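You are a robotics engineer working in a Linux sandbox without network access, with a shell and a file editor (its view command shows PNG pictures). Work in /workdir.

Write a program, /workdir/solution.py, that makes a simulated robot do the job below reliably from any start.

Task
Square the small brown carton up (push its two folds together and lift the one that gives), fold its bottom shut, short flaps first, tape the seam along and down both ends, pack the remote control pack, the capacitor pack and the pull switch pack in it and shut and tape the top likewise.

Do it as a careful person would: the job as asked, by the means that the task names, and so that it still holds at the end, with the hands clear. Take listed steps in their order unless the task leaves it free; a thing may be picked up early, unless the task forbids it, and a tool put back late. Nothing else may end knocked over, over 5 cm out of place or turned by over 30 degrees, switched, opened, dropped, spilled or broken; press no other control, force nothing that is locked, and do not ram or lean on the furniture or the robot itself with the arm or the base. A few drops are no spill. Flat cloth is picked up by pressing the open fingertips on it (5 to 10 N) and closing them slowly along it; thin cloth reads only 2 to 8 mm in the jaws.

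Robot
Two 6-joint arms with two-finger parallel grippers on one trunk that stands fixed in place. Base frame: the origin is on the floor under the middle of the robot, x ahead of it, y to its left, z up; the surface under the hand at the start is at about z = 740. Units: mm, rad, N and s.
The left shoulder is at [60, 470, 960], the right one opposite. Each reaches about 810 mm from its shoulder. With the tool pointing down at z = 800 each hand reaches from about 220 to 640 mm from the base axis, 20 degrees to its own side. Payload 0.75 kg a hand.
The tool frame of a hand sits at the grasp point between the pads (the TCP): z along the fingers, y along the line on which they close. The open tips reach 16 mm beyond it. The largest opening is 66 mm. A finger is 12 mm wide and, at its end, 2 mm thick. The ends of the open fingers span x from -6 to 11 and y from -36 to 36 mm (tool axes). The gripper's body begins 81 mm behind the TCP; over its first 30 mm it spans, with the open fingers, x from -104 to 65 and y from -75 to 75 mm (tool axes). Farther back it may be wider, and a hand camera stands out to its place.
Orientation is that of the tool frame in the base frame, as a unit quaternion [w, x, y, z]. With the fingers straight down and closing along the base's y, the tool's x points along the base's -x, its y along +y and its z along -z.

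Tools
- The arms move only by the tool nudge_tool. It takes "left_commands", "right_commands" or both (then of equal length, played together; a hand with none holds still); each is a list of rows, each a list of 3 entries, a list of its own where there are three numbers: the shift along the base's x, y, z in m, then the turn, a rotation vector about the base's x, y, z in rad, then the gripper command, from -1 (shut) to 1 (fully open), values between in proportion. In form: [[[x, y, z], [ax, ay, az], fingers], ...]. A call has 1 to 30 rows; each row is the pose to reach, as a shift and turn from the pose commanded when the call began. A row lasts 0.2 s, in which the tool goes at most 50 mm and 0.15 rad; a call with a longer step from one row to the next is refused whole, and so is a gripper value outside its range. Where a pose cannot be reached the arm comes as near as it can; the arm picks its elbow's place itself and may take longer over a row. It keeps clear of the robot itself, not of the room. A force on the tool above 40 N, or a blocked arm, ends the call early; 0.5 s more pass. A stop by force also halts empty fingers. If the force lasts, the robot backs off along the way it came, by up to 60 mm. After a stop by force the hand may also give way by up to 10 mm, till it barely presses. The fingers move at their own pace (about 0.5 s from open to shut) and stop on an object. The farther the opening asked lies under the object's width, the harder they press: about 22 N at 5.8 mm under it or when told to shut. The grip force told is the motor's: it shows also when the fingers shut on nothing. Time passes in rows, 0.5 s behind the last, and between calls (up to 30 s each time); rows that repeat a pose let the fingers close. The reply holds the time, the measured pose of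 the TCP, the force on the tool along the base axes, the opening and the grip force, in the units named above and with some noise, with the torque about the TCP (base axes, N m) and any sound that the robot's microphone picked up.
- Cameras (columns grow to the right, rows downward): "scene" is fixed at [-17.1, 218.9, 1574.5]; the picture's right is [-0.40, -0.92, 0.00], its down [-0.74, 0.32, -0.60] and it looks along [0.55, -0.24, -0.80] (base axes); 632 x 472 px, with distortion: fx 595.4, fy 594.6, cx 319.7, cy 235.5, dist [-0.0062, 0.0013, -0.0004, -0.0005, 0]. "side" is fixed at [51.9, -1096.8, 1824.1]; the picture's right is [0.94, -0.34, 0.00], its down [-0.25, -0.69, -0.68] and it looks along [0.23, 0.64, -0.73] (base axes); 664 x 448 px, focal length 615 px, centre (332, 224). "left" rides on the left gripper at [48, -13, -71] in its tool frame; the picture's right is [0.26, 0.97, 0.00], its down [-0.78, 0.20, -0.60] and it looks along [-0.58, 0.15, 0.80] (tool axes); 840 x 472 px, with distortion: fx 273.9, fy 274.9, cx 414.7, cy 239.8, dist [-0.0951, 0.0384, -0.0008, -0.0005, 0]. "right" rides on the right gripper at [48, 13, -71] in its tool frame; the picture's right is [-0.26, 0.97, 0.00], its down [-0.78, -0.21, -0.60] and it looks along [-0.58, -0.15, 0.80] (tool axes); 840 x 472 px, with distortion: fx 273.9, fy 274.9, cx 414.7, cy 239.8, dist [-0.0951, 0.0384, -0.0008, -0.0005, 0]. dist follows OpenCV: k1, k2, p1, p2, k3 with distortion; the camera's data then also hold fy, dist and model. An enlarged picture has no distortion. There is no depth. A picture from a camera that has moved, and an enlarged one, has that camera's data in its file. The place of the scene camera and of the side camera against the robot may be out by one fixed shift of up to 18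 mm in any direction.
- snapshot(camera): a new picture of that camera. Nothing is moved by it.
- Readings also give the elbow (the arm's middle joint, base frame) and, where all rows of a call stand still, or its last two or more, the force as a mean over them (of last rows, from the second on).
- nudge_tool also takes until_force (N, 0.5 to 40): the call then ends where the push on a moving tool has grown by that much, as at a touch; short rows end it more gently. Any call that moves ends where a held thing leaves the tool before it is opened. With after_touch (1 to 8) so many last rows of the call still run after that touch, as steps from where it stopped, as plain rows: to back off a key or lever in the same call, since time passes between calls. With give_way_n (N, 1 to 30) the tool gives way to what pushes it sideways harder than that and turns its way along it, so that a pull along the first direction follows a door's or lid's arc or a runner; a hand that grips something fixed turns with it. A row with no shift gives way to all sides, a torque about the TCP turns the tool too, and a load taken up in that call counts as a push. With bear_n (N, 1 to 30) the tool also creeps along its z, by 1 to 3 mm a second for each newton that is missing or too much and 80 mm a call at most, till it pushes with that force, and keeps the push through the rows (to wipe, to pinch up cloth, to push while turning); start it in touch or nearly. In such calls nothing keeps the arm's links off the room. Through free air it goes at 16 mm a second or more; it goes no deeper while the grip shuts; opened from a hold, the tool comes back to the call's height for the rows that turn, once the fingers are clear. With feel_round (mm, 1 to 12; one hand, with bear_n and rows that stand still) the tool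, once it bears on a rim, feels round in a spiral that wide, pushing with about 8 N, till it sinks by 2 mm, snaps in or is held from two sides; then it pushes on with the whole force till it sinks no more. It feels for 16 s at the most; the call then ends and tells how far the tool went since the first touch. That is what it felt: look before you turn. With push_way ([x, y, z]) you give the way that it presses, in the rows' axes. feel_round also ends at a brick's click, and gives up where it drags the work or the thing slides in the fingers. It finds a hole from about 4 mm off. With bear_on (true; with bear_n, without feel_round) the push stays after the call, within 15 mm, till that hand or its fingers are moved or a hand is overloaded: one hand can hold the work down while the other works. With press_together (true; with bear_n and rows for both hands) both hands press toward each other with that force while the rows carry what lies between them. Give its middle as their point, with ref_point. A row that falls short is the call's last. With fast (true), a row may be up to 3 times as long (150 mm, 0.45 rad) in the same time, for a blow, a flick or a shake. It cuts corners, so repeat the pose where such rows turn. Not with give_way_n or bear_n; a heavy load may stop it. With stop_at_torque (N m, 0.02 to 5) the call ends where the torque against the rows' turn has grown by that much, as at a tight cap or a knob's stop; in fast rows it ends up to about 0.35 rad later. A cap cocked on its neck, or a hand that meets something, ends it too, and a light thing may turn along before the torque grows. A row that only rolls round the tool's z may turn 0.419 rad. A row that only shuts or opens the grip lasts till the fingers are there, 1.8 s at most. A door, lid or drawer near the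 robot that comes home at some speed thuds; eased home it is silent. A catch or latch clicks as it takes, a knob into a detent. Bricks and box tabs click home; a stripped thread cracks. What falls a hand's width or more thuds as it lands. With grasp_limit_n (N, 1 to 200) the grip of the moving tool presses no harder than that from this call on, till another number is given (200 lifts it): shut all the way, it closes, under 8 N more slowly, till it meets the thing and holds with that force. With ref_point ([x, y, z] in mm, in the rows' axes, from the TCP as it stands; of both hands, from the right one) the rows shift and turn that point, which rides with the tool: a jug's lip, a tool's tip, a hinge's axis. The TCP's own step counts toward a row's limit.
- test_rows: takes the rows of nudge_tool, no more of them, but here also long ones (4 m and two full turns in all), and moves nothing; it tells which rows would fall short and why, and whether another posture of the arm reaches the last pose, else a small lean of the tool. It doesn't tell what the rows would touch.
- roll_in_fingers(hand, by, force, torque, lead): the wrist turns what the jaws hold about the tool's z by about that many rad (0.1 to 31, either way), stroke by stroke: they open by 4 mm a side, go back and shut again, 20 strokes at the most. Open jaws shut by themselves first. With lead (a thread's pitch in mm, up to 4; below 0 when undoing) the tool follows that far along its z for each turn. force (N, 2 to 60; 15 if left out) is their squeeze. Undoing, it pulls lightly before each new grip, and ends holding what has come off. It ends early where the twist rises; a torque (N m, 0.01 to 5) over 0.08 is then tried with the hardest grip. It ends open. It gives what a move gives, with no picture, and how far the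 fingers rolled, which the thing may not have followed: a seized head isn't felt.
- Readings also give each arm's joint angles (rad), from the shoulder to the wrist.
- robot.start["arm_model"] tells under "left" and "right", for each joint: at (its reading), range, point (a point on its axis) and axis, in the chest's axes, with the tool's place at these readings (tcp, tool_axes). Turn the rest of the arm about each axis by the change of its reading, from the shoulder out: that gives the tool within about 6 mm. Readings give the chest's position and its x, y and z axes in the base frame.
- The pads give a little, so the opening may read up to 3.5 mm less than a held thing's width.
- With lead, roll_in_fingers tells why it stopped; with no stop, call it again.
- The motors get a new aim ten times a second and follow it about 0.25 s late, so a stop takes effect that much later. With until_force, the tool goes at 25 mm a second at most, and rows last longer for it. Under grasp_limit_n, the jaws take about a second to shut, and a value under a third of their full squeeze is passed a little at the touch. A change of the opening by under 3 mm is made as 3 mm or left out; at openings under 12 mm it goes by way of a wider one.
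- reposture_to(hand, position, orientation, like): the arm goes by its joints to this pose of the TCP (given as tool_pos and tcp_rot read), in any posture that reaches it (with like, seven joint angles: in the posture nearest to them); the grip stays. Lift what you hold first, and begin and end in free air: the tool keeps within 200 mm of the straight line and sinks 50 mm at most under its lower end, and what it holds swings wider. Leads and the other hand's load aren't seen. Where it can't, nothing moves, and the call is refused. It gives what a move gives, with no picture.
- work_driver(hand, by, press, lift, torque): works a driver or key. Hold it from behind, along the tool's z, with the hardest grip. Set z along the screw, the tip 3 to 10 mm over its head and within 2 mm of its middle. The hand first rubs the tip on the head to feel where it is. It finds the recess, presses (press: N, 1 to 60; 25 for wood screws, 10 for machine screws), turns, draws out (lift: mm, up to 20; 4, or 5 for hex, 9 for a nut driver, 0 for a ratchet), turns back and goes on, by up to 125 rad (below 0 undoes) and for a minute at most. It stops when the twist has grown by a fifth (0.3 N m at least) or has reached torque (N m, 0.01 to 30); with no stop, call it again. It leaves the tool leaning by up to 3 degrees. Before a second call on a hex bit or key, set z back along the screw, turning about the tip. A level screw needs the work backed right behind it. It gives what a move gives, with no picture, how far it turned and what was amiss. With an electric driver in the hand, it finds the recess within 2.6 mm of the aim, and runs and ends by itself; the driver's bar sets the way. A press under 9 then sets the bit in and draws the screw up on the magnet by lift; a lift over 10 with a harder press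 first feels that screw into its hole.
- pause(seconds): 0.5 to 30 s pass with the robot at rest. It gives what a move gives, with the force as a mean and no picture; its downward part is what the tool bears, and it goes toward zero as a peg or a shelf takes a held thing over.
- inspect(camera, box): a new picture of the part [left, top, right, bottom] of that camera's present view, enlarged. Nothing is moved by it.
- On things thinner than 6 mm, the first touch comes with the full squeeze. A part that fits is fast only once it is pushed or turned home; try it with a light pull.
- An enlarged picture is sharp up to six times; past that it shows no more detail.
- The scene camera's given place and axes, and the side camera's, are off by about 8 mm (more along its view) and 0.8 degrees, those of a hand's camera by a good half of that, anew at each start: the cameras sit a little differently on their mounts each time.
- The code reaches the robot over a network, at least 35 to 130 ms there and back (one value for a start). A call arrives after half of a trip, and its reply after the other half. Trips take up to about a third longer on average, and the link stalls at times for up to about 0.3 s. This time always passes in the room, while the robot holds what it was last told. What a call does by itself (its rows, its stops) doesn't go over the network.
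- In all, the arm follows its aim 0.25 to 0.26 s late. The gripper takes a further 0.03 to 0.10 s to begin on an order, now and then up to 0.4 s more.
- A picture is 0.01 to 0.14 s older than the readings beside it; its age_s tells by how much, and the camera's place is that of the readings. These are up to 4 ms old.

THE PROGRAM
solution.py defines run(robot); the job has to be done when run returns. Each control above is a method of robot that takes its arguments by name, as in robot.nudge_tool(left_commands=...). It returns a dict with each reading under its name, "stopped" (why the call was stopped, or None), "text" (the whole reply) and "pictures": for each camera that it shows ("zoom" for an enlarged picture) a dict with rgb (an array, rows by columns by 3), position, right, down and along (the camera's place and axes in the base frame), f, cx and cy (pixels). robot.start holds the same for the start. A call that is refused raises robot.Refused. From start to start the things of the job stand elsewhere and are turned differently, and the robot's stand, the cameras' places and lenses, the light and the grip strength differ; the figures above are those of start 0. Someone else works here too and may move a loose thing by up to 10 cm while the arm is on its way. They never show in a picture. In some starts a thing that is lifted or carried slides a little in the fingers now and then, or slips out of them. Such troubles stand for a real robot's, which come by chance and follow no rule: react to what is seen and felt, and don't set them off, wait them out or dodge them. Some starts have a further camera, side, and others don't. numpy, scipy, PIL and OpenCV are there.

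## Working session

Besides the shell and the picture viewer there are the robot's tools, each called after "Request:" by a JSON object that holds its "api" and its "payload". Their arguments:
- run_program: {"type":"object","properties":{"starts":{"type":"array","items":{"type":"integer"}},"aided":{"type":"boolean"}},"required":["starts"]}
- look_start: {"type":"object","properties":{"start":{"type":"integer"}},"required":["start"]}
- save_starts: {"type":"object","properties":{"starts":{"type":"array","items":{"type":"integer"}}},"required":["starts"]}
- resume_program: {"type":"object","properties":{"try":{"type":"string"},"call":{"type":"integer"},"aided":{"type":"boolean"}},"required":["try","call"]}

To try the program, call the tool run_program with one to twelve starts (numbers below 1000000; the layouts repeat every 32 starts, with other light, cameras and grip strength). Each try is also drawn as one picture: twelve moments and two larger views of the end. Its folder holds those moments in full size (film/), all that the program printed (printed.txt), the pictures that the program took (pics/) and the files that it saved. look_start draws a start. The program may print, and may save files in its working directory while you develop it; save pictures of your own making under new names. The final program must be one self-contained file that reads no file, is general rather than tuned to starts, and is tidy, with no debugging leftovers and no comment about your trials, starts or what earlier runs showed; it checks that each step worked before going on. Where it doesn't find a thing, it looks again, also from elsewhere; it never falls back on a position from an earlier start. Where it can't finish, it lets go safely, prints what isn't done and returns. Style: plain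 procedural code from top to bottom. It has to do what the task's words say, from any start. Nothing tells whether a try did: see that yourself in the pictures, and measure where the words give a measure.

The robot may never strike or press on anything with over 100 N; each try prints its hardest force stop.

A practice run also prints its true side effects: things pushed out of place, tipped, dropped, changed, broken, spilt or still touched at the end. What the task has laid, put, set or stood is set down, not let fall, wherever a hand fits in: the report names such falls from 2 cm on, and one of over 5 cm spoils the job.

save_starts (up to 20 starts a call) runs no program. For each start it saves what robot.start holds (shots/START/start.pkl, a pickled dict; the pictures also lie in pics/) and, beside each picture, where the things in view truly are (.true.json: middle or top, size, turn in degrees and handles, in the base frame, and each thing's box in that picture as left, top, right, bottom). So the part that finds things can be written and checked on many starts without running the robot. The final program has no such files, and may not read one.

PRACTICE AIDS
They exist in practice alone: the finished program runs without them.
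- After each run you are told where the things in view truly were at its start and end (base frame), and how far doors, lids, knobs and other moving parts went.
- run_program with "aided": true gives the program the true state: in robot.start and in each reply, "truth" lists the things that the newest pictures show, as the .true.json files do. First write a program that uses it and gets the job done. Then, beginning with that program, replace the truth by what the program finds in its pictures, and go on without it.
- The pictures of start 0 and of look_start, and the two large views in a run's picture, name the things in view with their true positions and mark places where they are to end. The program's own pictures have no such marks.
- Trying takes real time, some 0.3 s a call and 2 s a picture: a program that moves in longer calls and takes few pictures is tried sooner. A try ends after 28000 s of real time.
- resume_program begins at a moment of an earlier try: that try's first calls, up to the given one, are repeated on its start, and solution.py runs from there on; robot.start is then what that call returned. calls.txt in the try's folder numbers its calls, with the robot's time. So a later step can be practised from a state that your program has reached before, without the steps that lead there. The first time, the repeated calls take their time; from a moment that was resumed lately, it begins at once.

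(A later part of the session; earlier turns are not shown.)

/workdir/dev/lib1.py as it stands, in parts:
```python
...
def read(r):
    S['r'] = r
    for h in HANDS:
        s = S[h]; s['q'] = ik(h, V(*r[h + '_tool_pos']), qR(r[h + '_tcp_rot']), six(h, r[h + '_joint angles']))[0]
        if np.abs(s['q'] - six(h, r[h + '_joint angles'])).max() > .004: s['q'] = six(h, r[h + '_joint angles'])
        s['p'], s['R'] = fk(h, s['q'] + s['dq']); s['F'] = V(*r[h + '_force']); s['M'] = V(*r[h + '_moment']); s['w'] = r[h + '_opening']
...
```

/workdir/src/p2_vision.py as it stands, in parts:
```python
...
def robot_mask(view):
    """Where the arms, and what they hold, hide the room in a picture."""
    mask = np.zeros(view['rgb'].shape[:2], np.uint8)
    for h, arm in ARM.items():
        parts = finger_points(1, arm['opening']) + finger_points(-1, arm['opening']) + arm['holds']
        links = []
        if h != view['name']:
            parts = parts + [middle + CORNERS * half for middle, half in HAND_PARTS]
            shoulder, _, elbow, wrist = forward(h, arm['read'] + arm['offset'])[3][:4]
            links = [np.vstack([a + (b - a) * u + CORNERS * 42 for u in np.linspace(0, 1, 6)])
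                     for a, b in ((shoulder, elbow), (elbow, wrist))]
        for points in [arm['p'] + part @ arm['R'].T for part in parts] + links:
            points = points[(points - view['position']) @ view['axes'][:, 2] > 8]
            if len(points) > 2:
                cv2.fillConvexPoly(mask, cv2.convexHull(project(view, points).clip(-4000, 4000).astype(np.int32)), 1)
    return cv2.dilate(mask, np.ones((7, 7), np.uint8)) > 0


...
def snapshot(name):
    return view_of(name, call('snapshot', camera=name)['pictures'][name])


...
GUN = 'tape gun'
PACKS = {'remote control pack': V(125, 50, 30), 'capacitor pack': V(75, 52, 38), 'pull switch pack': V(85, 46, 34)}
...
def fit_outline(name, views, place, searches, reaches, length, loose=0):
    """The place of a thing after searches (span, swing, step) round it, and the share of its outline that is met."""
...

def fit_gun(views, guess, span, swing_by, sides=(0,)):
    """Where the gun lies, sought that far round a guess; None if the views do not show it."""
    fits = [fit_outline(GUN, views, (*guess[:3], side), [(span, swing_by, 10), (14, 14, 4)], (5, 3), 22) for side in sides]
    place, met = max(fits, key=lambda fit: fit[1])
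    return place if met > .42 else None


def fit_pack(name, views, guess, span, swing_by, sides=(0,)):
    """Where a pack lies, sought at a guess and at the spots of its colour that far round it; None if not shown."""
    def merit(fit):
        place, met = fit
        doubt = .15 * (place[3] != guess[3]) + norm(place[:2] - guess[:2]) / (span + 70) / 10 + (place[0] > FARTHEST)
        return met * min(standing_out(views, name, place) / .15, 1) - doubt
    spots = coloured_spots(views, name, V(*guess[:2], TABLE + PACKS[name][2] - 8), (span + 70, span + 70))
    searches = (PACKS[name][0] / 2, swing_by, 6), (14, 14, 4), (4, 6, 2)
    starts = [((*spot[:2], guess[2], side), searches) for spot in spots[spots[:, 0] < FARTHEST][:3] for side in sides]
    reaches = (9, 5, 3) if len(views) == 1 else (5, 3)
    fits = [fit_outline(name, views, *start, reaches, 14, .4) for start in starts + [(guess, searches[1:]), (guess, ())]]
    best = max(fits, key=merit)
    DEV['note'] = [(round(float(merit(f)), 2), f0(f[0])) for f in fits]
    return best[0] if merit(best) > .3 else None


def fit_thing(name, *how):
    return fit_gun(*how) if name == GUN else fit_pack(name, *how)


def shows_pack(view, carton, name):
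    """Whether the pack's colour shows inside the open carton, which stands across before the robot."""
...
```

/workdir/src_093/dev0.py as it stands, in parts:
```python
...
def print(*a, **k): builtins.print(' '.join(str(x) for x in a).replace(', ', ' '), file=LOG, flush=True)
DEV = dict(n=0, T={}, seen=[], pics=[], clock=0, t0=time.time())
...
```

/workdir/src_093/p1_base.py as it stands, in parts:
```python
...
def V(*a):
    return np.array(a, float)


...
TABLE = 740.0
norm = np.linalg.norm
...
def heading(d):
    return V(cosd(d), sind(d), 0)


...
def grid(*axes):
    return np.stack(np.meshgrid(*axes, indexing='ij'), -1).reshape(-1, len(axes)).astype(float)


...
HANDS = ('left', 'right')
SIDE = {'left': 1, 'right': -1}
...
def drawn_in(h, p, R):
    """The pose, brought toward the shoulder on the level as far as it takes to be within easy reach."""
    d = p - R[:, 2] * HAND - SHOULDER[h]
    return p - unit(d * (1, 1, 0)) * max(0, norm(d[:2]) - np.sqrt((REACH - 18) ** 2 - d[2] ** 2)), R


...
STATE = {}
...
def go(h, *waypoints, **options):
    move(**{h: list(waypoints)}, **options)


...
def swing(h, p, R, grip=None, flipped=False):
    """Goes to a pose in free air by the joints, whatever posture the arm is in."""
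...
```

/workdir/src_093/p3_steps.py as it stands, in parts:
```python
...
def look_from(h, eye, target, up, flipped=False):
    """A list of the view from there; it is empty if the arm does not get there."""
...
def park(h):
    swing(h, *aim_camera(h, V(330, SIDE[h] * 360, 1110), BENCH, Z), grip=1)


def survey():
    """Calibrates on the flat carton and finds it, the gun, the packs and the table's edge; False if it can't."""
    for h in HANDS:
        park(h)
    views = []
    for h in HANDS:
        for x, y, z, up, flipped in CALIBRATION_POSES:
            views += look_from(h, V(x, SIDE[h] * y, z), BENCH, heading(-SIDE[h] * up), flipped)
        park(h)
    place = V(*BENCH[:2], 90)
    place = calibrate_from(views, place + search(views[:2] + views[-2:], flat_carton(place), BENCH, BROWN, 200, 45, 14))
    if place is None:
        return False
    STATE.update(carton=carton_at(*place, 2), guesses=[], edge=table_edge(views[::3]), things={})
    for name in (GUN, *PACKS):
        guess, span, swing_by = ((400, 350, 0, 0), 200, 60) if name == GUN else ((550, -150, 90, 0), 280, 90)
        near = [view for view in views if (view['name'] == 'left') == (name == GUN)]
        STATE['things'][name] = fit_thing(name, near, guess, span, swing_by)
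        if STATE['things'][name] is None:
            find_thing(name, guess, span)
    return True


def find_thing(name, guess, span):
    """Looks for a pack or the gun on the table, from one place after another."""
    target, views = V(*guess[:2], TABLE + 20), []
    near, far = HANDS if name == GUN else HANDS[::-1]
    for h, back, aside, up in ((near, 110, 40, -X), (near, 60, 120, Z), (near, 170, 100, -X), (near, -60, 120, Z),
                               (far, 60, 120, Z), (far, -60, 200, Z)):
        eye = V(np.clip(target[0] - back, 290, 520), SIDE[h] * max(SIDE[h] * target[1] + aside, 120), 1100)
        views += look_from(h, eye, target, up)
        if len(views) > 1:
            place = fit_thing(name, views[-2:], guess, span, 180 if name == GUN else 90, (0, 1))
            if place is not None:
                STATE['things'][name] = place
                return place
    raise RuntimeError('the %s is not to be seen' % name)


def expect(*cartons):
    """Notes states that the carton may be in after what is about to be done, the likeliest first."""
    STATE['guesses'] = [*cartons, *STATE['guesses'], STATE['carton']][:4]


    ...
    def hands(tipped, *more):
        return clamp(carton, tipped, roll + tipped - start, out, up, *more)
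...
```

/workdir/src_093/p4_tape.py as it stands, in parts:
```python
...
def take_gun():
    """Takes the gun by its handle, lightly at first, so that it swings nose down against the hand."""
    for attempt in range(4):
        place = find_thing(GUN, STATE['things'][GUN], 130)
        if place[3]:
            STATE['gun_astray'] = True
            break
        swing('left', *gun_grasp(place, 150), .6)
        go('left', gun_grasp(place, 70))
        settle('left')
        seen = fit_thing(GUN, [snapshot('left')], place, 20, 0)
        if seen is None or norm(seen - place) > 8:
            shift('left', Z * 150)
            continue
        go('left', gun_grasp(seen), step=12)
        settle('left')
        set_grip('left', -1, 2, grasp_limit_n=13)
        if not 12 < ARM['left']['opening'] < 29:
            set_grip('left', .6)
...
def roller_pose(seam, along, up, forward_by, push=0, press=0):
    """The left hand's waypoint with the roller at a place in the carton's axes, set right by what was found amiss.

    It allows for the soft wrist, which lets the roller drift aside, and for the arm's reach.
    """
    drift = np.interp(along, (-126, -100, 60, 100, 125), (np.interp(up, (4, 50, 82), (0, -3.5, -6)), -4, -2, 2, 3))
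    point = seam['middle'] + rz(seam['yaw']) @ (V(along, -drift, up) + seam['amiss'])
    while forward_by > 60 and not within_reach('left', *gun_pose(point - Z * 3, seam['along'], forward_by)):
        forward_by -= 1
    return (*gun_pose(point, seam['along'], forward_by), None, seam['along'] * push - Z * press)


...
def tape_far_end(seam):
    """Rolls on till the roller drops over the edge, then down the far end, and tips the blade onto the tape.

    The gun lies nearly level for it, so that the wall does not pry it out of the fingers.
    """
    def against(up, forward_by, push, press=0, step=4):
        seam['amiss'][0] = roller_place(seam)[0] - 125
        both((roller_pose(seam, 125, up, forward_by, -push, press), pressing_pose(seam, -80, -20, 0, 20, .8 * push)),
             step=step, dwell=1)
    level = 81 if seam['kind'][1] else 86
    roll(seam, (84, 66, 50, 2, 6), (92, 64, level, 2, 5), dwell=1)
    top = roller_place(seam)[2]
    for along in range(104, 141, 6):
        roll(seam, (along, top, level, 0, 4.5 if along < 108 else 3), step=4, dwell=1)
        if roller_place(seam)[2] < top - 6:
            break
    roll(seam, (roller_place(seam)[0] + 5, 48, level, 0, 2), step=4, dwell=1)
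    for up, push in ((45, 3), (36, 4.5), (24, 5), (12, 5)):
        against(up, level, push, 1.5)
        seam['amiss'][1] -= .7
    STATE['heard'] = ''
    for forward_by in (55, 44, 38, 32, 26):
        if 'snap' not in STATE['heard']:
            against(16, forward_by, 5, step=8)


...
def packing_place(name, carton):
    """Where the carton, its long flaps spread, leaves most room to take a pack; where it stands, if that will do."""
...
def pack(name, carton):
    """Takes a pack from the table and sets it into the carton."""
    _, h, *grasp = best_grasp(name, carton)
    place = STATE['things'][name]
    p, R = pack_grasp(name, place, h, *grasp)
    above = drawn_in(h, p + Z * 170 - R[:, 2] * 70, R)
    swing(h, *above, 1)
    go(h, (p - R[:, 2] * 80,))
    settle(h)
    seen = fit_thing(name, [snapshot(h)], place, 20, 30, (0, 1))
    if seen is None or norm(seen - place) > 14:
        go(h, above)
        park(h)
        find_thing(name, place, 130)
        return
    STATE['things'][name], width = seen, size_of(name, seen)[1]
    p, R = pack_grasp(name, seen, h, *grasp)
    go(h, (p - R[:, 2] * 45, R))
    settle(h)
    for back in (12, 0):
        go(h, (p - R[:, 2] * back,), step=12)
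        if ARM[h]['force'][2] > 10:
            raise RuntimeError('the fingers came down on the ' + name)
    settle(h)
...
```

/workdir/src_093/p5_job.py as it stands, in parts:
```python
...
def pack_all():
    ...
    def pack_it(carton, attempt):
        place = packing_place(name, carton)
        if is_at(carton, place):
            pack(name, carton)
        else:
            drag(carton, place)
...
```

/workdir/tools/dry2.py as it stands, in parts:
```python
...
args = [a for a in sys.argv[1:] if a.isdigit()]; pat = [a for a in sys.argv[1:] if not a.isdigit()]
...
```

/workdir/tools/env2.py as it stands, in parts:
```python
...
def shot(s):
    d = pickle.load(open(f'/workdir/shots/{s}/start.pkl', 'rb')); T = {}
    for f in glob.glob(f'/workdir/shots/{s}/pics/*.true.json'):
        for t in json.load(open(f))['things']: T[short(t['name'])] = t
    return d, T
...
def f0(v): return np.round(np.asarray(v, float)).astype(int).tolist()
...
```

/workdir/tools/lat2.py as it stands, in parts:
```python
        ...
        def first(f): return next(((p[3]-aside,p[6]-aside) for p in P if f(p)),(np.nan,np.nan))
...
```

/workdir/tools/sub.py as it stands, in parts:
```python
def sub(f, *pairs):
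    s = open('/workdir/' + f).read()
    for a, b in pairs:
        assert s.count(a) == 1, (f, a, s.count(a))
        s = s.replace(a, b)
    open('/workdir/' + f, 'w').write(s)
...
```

```bash
cd /workdir && cat > /tmp/a.py <<'EOF'
exec(open('/workdir/tools/env2.py').read())
for s in range(25):
    d,T=shot(s)
    print(s,*[f0((*T[n]['centre'][:2],T[n]['yaw']%180)) if n in T else None for n in list(PACKS)+['red tape gun']])
EOF
python3 /tmp/a.py
```

```text
0 [645, -129, 98] [635, -303, 65] [533, -262, 88] [422, 311, 9]
1 [558, -69, 92] [569, -229, 106] [455, -309, 81] [406, 301, 13]
2 [560, -170, 68] [584, -300, 81] [496, -300, 97] [404, 278, 25]
3 [608, -99, 82] [630, -277, 79] [512, -262, 89] [452, 317, 179]
4 [602, -57, 80] [609, -261, 113] [466, -301, 100] [409, 312, 16]
5 [506, -50, 91] [541, -272, 83] [444, -271, 89] [336, 307, 7]
6 [526, -18, 82] [533, -184, 95] [440, -215, 69] [356, 355, 2]
7 [564, 16, 92] [598, -169, 80] [490, -164, 78] None
8 [571, -67, 93] [565, -237, 101] [446, -291, 98] [424, 331, 0]
9 [562, -74, 77] [568, -217, 91] [481, -212, 90] [401, 352, 18]
10 [557, 46, 85] [559, -139, 101] [468, -195, 106] [402, 418, 19]
11 [607, 70, 81] [608, -130, 84] [509, -156, 84] [456, 459, 9]
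12 [558, -71, 90] [596, -249, 119] [483, -245, 65] None
13 [582, -145, 114] [600, -299, 96] [522, -299, 90] [418, 262, 5]
14 [494, -55, 88] [550, -231, 62] [453, -231, 92] [354, 345, 0]
15 [569, -154, 86] [589, -354, 73] [507, -351, 96] [420, 268, 14]
16 [588, 17, 98] [578, -189, 92] [507, -141, 89] None
17 [599, -56, 103] [602, -240, 120] [476, -211, 86] [421, 384, 14]
18 [618, -110, 107] [628, -284, 88] [560, -266, 93] [442, 330, 22]
19 [653, -92, 71] [623, -253, 97] [515, -290, 75] [452, 322, 175]
20 [623, 60, 89] [623, -115, 92] [533, -125, 89] [468, 455, 10]
21 [629, -77, 96] [625, -253, 104] [506, -250, 99] [468, 365, 16]
22 [583, -15, 100] [584, -211, 98] [470, -260, 110] [421, 362, 18]
23 [575, -154, 89] [573, -318, 91] [469, -361, 73] [435, 244, 178]
24 [573, -40, 89] [573, -215, 92] [483, -225, 89] None
```

```bash
cd /workdir && python3 - <<'EOF'
exec(open('/workdir/tools/sub.py').read())
sub('src/p2_vision.py',
("    DEV['note'] = [(round(float(merit(f)), 2), f0(f[0])) for f in fits]\n",""),
("def fit_gun(views, guess, span, swing_by, sides=(0,)):","def fit_gun(views, guess, span, swing_by, sides):"),
("def fit_pack(name, views, guess, span, swing_by, sides=(0,)):","def fit_pack(name, views, guess, span, sides):"),
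("searches = (PACKS[name][0] / 2, swing_by, 6),","searches = (PACKS[name][0] / 2, 90, 6),"),
('''def fit_thing(name, *how):
    return fit_gun(*how) if name == GUN else fit_pack(name, *how)


''',''))
sub('src/p3_steps.py',
('''    for name in (GUN, *PACKS):
        guess, span, swing_by = ((400, 350, 0, 0), 200, 60) if name == GUN else ((550, -150, 90, 0), 280, 90)
        near = [view for view in views if (view['name'] == 'left') == (name == GUN)]
        STATE['things'][name] = fit_thing(name, near, guess, span, swing_by)
        if STATE['things'][name] is None:
            find_thing(name, guess, span)
    return True
''','''    left, right = ([view for view in views if view['name'] == h] for h in HANDS)
    for x, y in ((470, -130), (440, -300)):
        right += look_from('right', V(x, y, 1105), V(610, y, TABLE), -X)
    park('right')
    for name in (GUN, *PACKS):
        guess, span = (V(400, 350, 0, 0), 200) if name == GUN else (V(550, -150, 90, 0), 280)
        place = fit_gun(left, guess, span, 60, [0]) if name == GUN else fit_pack(name, right, guess, span, [0])
        STATE['things'][name] = find_thing(name, guess, span) if place is None else place
    return True
'''),
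('''            place = fit_thing(name, views[-2:], guess, span, 180 if name == GUN else 90, (0, 1))
''','''            seen = views[-2:], V(*guess), span
            place = fit_gun(*seen, 180, (0, 1)) if name == GUN else fit_pack(name, *seen, (0, 1))
'''))
sub('src/p4_tape.py',
("seen = fit_thing(GUN, [snapshot('left')], place, 20, 0)","seen = fit_gun([snapshot('left')], place, 20, 0, [0])"),
('''    seen = fit_thing(name, [snapshot(h)], place, 20, 30, (0, 1))
    if seen is None or norm(seen - place) > 14:
        go(h, above)
        park(h)
        find_thing(name, place, 130)
        return
''','''    seen = fit_pack(name, [snapshot(h)], place, 20, (0, 1))
    if seen is None or norm(seen - place) > 14:
        go(h, above)
        park(h)
        seen = find_thing(name, place, 130)
        if norm(seen - place) > 8 or seen[3] != place[3]:
            return
        park('left')
        swing(h, *above, 1)
'''),
("(np.interp(up, (4, 50, 82), (0, -3.5, -6)), -4, -2, 2, 3))","(np.interp(up, (4, 50, 82), (0, -3.5, -6)), -4, -3.5, -.5, .5))"),
("        seam['amiss'][1] -= .7\n","        seam['amiss'][1] -= .4\n"))
sub('src/p5_job.py',
('''        place = packing_place(name, carton)
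''','''        if attempt > 1:
            find_thing(name, STATE['things'][name], 130)
        place = packing_place(name, carton)
'''))
EOF
python3 tools/lat2.py 093 | tail -12; cat tools/lat2.py; grep -n "fit_thing" -r src tools/*.py
```

```text
stations: near low, near high, over corner, top -80, top 70, top 100, far high, far low
bottom 6
 true [ 1.5 -0.2 -2.5 -0.5 -3.3 -2.2 -3.7 -6.2] sd [3.5 4.5 2.2 3.1 2.4 5.1 4.9 6.1]
 model [  0.3   0.   -2.7  -1.2  -4.3  -5.   -7.2 -10.5] sd [3.3 3.3 2.5 3.  3.5 3.8 4.2 4.3]
 true-model [ 1.2 -0.2  0.2  0.7  1.   2.8  3.5  4.3] sd [4.4 5.5 3.8 4.1 3.1 4.1 4.5 4.8]
 min [ -4  -6  -6  -6  -6  -9 -11 -14] max [7 6 1 3 1 5 3 3]
top 5
 true [ 1.6 -0.4 -1.2  0.  -3.4 -4.  -4.6 -5.8] sd [5.  3.  4.2 5.5 3.2 3.3 3.5 7.1]
 model [ 1.4  0.4 -1.4 -1.  -4.4 -4.8 -4.8 -8. ] sd [2.4 3.1 2.7 2.8 3.6 3.4 3.8 3.3]
 true-model [ 0.2 -0.8  0.2  1.   1.   0.8  0.2  2.2] sd [6.  5.2 5.1 5.9 3.8 4.4 4.9 6.6]
 min [ -7  -5  -8  -8  -8  -8  -8 -12] max [7 4 5 9 2 2 2 8]
"""true lateral of the roller less the attempt's aside, per station"""
import sys,re,glob,pickle,numpy as np,collections
rows=[]
for d in sorted(sum([glob.glob('/workdir/runs/%s*'%a) for a in sys.argv[1:]],[])):
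    L=open(d+'/log.txt').read().split('\n'); T=open(d+'/trace.txt').read().split('\n')
    marks=[(int(l.split()[3]),l) for l in L if re.match(r'\d+ [a-z_]+ call',l)]
    for (c,l),(c2,_) in zip(marks,marks[1:]):
        if 'run_tape' not in l: continue
        aside=int(l.split()[-1]); P=[]
        for t in T:
            m=re.search(r'^(\d+) \d+ (\S+) .* z(\d+) rol\[([^]]*)\] b(\S+) pry(\S+) mod\[([^]]*)\]',t)
            if m and c<int(m[1])<=c2: P.append((m[2],int(m[3]),*map(int,m[4].split()),*map(int,m[7].split())))
        def first(f): return next(((p[3]-aside,p[6]-aside) for p in P if f(p)),(np.nan,np.nan))
        st=[first(lambda p:'near' in p[0] and p[2]>-135 and p[4]<15),first(lambda p:'near' in p[0] and 30<p[4]<65 and p[2]>-135),first(lambda p:'near' in p[0] and p[4]>70),first(lambda p:'along' in p[0]),first(lambda p:'along' in p[0] and p[2]>40),first(lambda p:'far' in p[0]),first(lambda p:'far' in p[0] and p[4]<46 and p[2]<130),first(lambda p:'far' in p[0] and p[4]<20)]
        rows.append((d.split('/')[-1],P[0][1]<830,np.array(st)))
print('stations: near low, near high, over corner, top -80, top 70, top 100, far high, far low')
for top in (False,True):
    A=np.array([r[2] for r in rows if r[1]==top])
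    print('top' if top else 'bottom',len(A)); print(' true',np.nanmean(A[:,:,0],0).round(1),'sd',np.nanstd(A[:,:,0],0).round(1)); print(' model',np.nanmean(A[:,:,1],0).round(1),'sd',np.nanstd(A[:,:,1],0).round(1)); print(' true-model',np.nanmean(A[:,:,0]-A[:,:,1],0).round(1),'sd',np.nanstd(A[:,:,0]-A[:,:,1],0).round(1))
    print(' min',np.nanmin(A[:,:,0],0),'max',np.nanmax(A[:,:,0],0))
if '-v' in sys.argv:
    for r in rows: print(r[0],'TB'[not r[1]],r[2][:,0])
tools/dry2.py:71:def fit_thing(name, views, guess, *a): return STATE['things'][name]
tools/evalp.py:23:        r=fit_thing(name,[v],pl,20,10); t=true_thing(name)
tools/evalq.py:38:            r=fit_thing(name,vs,*args); n+=1
tools/evals.py:25:            r=fit_thing(name, near, guess, span, swing_by); t=true_thing(name)
```

```bash
cd /workdir && python3 - <<'EOF'
exec(open('/workdir/tools/sub.py').read())
s=open('src/p3_steps.py').read()
a=s.index('def find_thing('); b=s.index('def expect(')
new='''def find_thing(name, guess, span, hands=HANDS):
    """Looks for a pack or the gun on the table, from one place after another, with the nearer hand first."""
    target, views, place = V(*guess[:2], TABLE + 20), [], None
    for h in hands if name == GUN else hands[::-1]:
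        for back, aside, up in ((110, 40, -X), (60, 120, Z), (170, 100, -X), (-60, 120, Z)):
            eye = V(np.clip(target[0] - back, 290, 520), SIDE[h] * max(SIDE[h] * target[1] + aside, 120), 1100)
            views = views[-1:] + look_from(h, eye, target, up)
            if len(views) > 1:
                seen = views, V(*guess), span
                place = fit_gun(*seen, 180, (0, 1)) if name == GUN else fit_pack(name, *seen, (0, 1))
            if place is not None:
                break
        if place is None or h == 'right' or name != GUN:
            park(h)
        if place is not None:
            STATE['things'][name] = place
            return place
    raise RuntimeError('the %s is not to be seen' % name)


'''
open('src/p3_steps.py','w').write(s[:a]+new+s[b:])
sub('src/p4_tape.py',("        park('left')\n        swing(h, *above, 1)\n","        swing(h, *above, 1)\n"),
("place = find_thing(GUN, STATE['things'][GUN], 130)\n","place = find_thing(GUN, STATE['things'][GUN], 130, ['left'])\n"))
sub('tools/dry2.py',("def fit_thing(name, views, guess, *a): return STATE['things'][name]","def fit_gun(views, guess, *a): return STATE['things'][GUN]\ndef fit_pack(name, views, guess, *a): return STATE['things'][name]"))
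sub('tools/evalq.py',("r=fit_thing(name,vs,*args)","r=fit_pack(name,vs,V(*args[0]),args[1],args[3] if len(args)>3 else [0])"))
EOF
(python3 tools/evalq.py close 079 086 087 091 092 093; python3 tools/evalq.py find 079 086 087 091 092 093) > /tmp/o1.txt 2>&1 & python3 tools/dry2.py 19 2>&1 | tail -8; wait; cat /tmp/o1.txt
```

```text
open_carton:228 < square_up:65               tab 5@19
open_carton:230 < square_up:65               tab 5@19
take_gun:78 < tape:88                        tab 7@19 things 10@19
take_gun:80 < tape:88                        tab 7@19 things 10@19
tape_along:258 < run_tape:300                gap 24@19
tape_far_end:282 < run_tape:301              llim 2@19
pack:406 < pack_it:122                       tab 5@19
pack:410 < pack_it:122                       tab 5@19
087_start36 335 pull prior [-16, -15] err [-8, -7, 1, 0] 
093_start51 305 capa prior [3, 2] err None 
close 113 bad 2 rms [1.48 1.96 0.5 ] time 19
find 13 bad 0 rms [1.09 1.45 1.66] time 3
```

```bash
cd /workdir && awk 'length>120 {print FILENAME":"FNR": "length": "$0}' src/p[0-9]_*.py; cat src/p[0-9]_*.py > /tmp/s.py; python3 - <<'EOF'
import ast,re,collections
s=open('/tmp/s.py').read(); t=ast.parse(s)
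names=[n.name for n in t.body if isinstance(n,ast.FunctionDef)]+[x.id for n in t.body if isinstance(n,ast.Assign) for tt in n.targets for x in ast.walk(tt) if isinstance(x,ast.Name)]
for n in names:
    if len(re.findall(r'\b'+n+r'\b',s))<2: print('unused',n)
print([n for n,c in collections.Counter(names).items() if c>1], len(s.split('\n')))
EOF
grep -n "holds" src/*.py tools/*.py | cut -c1-160; python3 -m pyflakes /tmp/s.py 2>&1 | head
```

```text
src/p2_vision.py:318: 121: COLOURS = {'remote control pack': V(-.6, .5, .1), 'capacitor pack': V(.1, .4, -.5), 'pull switch pack': V(.6, -.75, .15),
src/p2_vision.py:390: 123:     fits = [fit_outline(GUN, views, (*guess[:3], side), [(span, swing_by, 10), (14, 14, 4)], (5, 3), 22) for side in sides]
src/p2_vision.py:405: 121:     fits = [fit_outline(name, views, *start, reaches, 14, .4) for start in starts + [(guess, searches[1:]), (guess, ())]]
src/p3_steps.py:86: 122:     for eye, enough in (((330, 300, 1120), .6), ((430, 270, 1130), .6), ((290, 380, 1060), .55), ((360, 200, 1150), .48)):
src/p3_steps.py:392: 124:     schedule = (-65, 3), (-50, 4), (-35, 4), (-20, 5), (0, 5), (5, 6), (15, 9), (30, 9), (45, 8), (60, 8), (75, 9), (90, 11)
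src/p4_tape.py:39: 122:     rim = [[heading(a + by) * r + (125, 25.5, 24) for by, r in ((-5, 54), (5, 54), (0, 53))] for a in range(120, 225, 10)]
src/p4_tape.py:176: 121:     grasp = behind, roll, _, _ = max(grid((85, 100, 115), (0, 180), (-30, -15, 0, 15), (-28, -14, 0, 14, 28)), key=merit)
src/p5_job.py:8: 124:         go(h, drawn_in(h, p - R[:, 2] * 25, R), drawn_in(h, p + V(0, SIDE[h] * 40, np.clip(to - p[2], 0, 220)), R), step=15)
src/p5_job.py:130: 123: JOB = [('square the carton up', square_up), ('stand it on end', stand_on_end), ('shut and tape its bottom', shut_and_tape),
[] 1851
src/p1_base.py:197:        arm.update(offset=np.zeros(6), holds=[], grip=1.0, push_at=O, load=0.0, load_at=O)
src/p2_vision.py:46:        parts = finger_points(1, arm['opening']) + finger_points(-1, arm['opening']) + arm['holds']
src/p3_steps.py:321:    """Folds both short flaps well past shut and holds them, so that they spring back no farther than shut."""
src/p5_job.py:42:    """Acts on the carton, looking at it after each attempt, till `done` holds for it."""
tools/env2.py:21:        arm.clear(); arm.update(offset=np.zeros(6), holds=[], grip=1.0, push_at=O, load=0.0, load_at=O)
python3.13: No module named pyflakes
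```

```bash
cd /workdir && python3 - <<'EOF'
exec(open('/workdir/tools/sub.py').read())
sub('src/p1_base.py',("offset=np.zeros(6), holds=[], grip","offset=np.zeros(6), grip"))
sub('src/p2_vision.py',(" + arm['holds']",""),
('"""Where the arms, and what they hold, hide the room in a picture."""','"""Where the arms hide the room in a picture."""'),
("""COLOURS = {'remote control pack': V(-.6, .5, .1), 'capacitor pack': V(.1, .4, -.5), 'pull switch pack': V(.6, -.75, .15),
           GUN: V(.6, -.35, -.25)}""","""COLOURS = {'remote control pack': V(-.6, .5, .1), 'capacitor pack': V(.1, .4, -.5),
           'pull switch pack': V(.6, -.75, .15), GUN: V(.6, -.35, -.25)}"""),
("""    fits = [fit_outline(GUN, views, (*guess[:3], side), [(span, swing_by, 10), (14, 14, 4)], (5, 3), 22) for side in sides]
""","""    searches = (span, swing_by, 10), (14, 14, 4)
    fits = [fit_outline(GUN, views, (*guess[:3], side), searches, (5, 3), 22) for side in sides]
"""),
("""    reaches = (9, 5, 3) if len(views) == 1 else (5, 3)
    fits = [fit_outline(name, views, *start, reaches, 14, .4) for start in starts + [(guess, searches[1:]), (guess, ())]]
    best = max(fits, key=merit)
""","""    starts += [(guess, searches[1:]), (guess, ())]
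    reaches = (9, 5, 3) if len(views) == 1 else (5, 3)
    best = max((fit_outline(name, views, *start, reaches, 14, .4) for start in starts), key=merit)
"""))
sub('src/p3_steps.py',
("""    for eye, enough in (((330, 300, 1120), .6), ((430, 270, 1130), .6), ((290, 380, 1060), .55), ((360, 200, 1150), .48)):
""","""    for *eye, enough in ((330, 300, 1120, .6), (430, 270, 1130, .6), (290, 380, 1060, .55), (360, 200, 1150, .48)):
"""),
("""    schedule = (-65, 3), (-50, 4), (-35, 4), (-20, 5), (0, 5), (5, 6), (15, 9), (30, 9), (45, 8), (60, 8), (75, 9), (90, 11)
""","""    schedule = zip((-65, -50, -35, -20, 0, 5, 15, 30, 45, 60, 75, 90), (3, 4, 4, 5, 5, 6, 9, 9, 8, 8, 9, 11))
"""))
sub('src/p4_tape.py',
("""    rim = [[heading(a + by) * r + (125, 25.5, 24) for by, r in ((-5, 54), (5, 54), (0, 53))] for a in range(120, 225, 10)]
""","""    rim = [[heading(a + by) * r + (125, 25.5, 24) for by, r in ((-5, 54), (5, 54), (0, 53))]
           for a in range(120, 225, 10)]
"""),
("""    grasp = behind, roll, _, _ = max(grid((85, 100, 115), (0, 180), (-30, -15, 0, 15), (-28, -14, 0, 14, 28)), key=merit)
""","""    grasps = grid((85, 100, 115), (0, 180), (-30, -15, 0, 15), (-28, -14, 0, 14, 28))
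    grasp = behind, roll, _, _ = max(grasps, key=merit)
"""))
sub('src/p5_job.py',
("""        go(h, drawn_in(h, p - R[:, 2] * 25, R), drawn_in(h, p + V(0, SIDE[h] * 40, np.clip(to - p[2], 0, 220)), R), step=15)
""","""        away = V(0, SIDE[h] * 40, np.clip(to - p[2], 0, 220))
        go(h, drawn_in(h, p - R[:, 2] * 25, R), drawn_in(h, p + away, R), step=15)
"""),
("""JOB = [('square the carton up', square_up), ('stand it on end', stand_on_end), ('shut and tape its bottom', shut_and_tape),
       ('turn it over', turn_over), ('pack the three packs', pack_all), ('shut and tape its top', shut_and_tape)]
""","""JOB = [('square the carton up', square_up), ('stand it on end', stand_on_end),
       ('shut and tape its bottom', shut_and_tape), ('turn it over', turn_over),
       ('pack the three packs', pack_all), ('shut and tape its top', shut_and_tape)]
"""))
EOF
awk 'length>120' src/p[0-9]_*.py; python3 tools/dry2.py 19 2>&1 | tail -3; cat src/p[0-9]_*.py > solution.py; python3 -m py_compile solution.py && cp solution.py final_094.py
```

```text
tape_far_end:284 < run_tape:303              llim 2@19
pack:408 < pack_it:123                       tab 5@19
pack:412 < pack_it:123                       tab 5@19
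```

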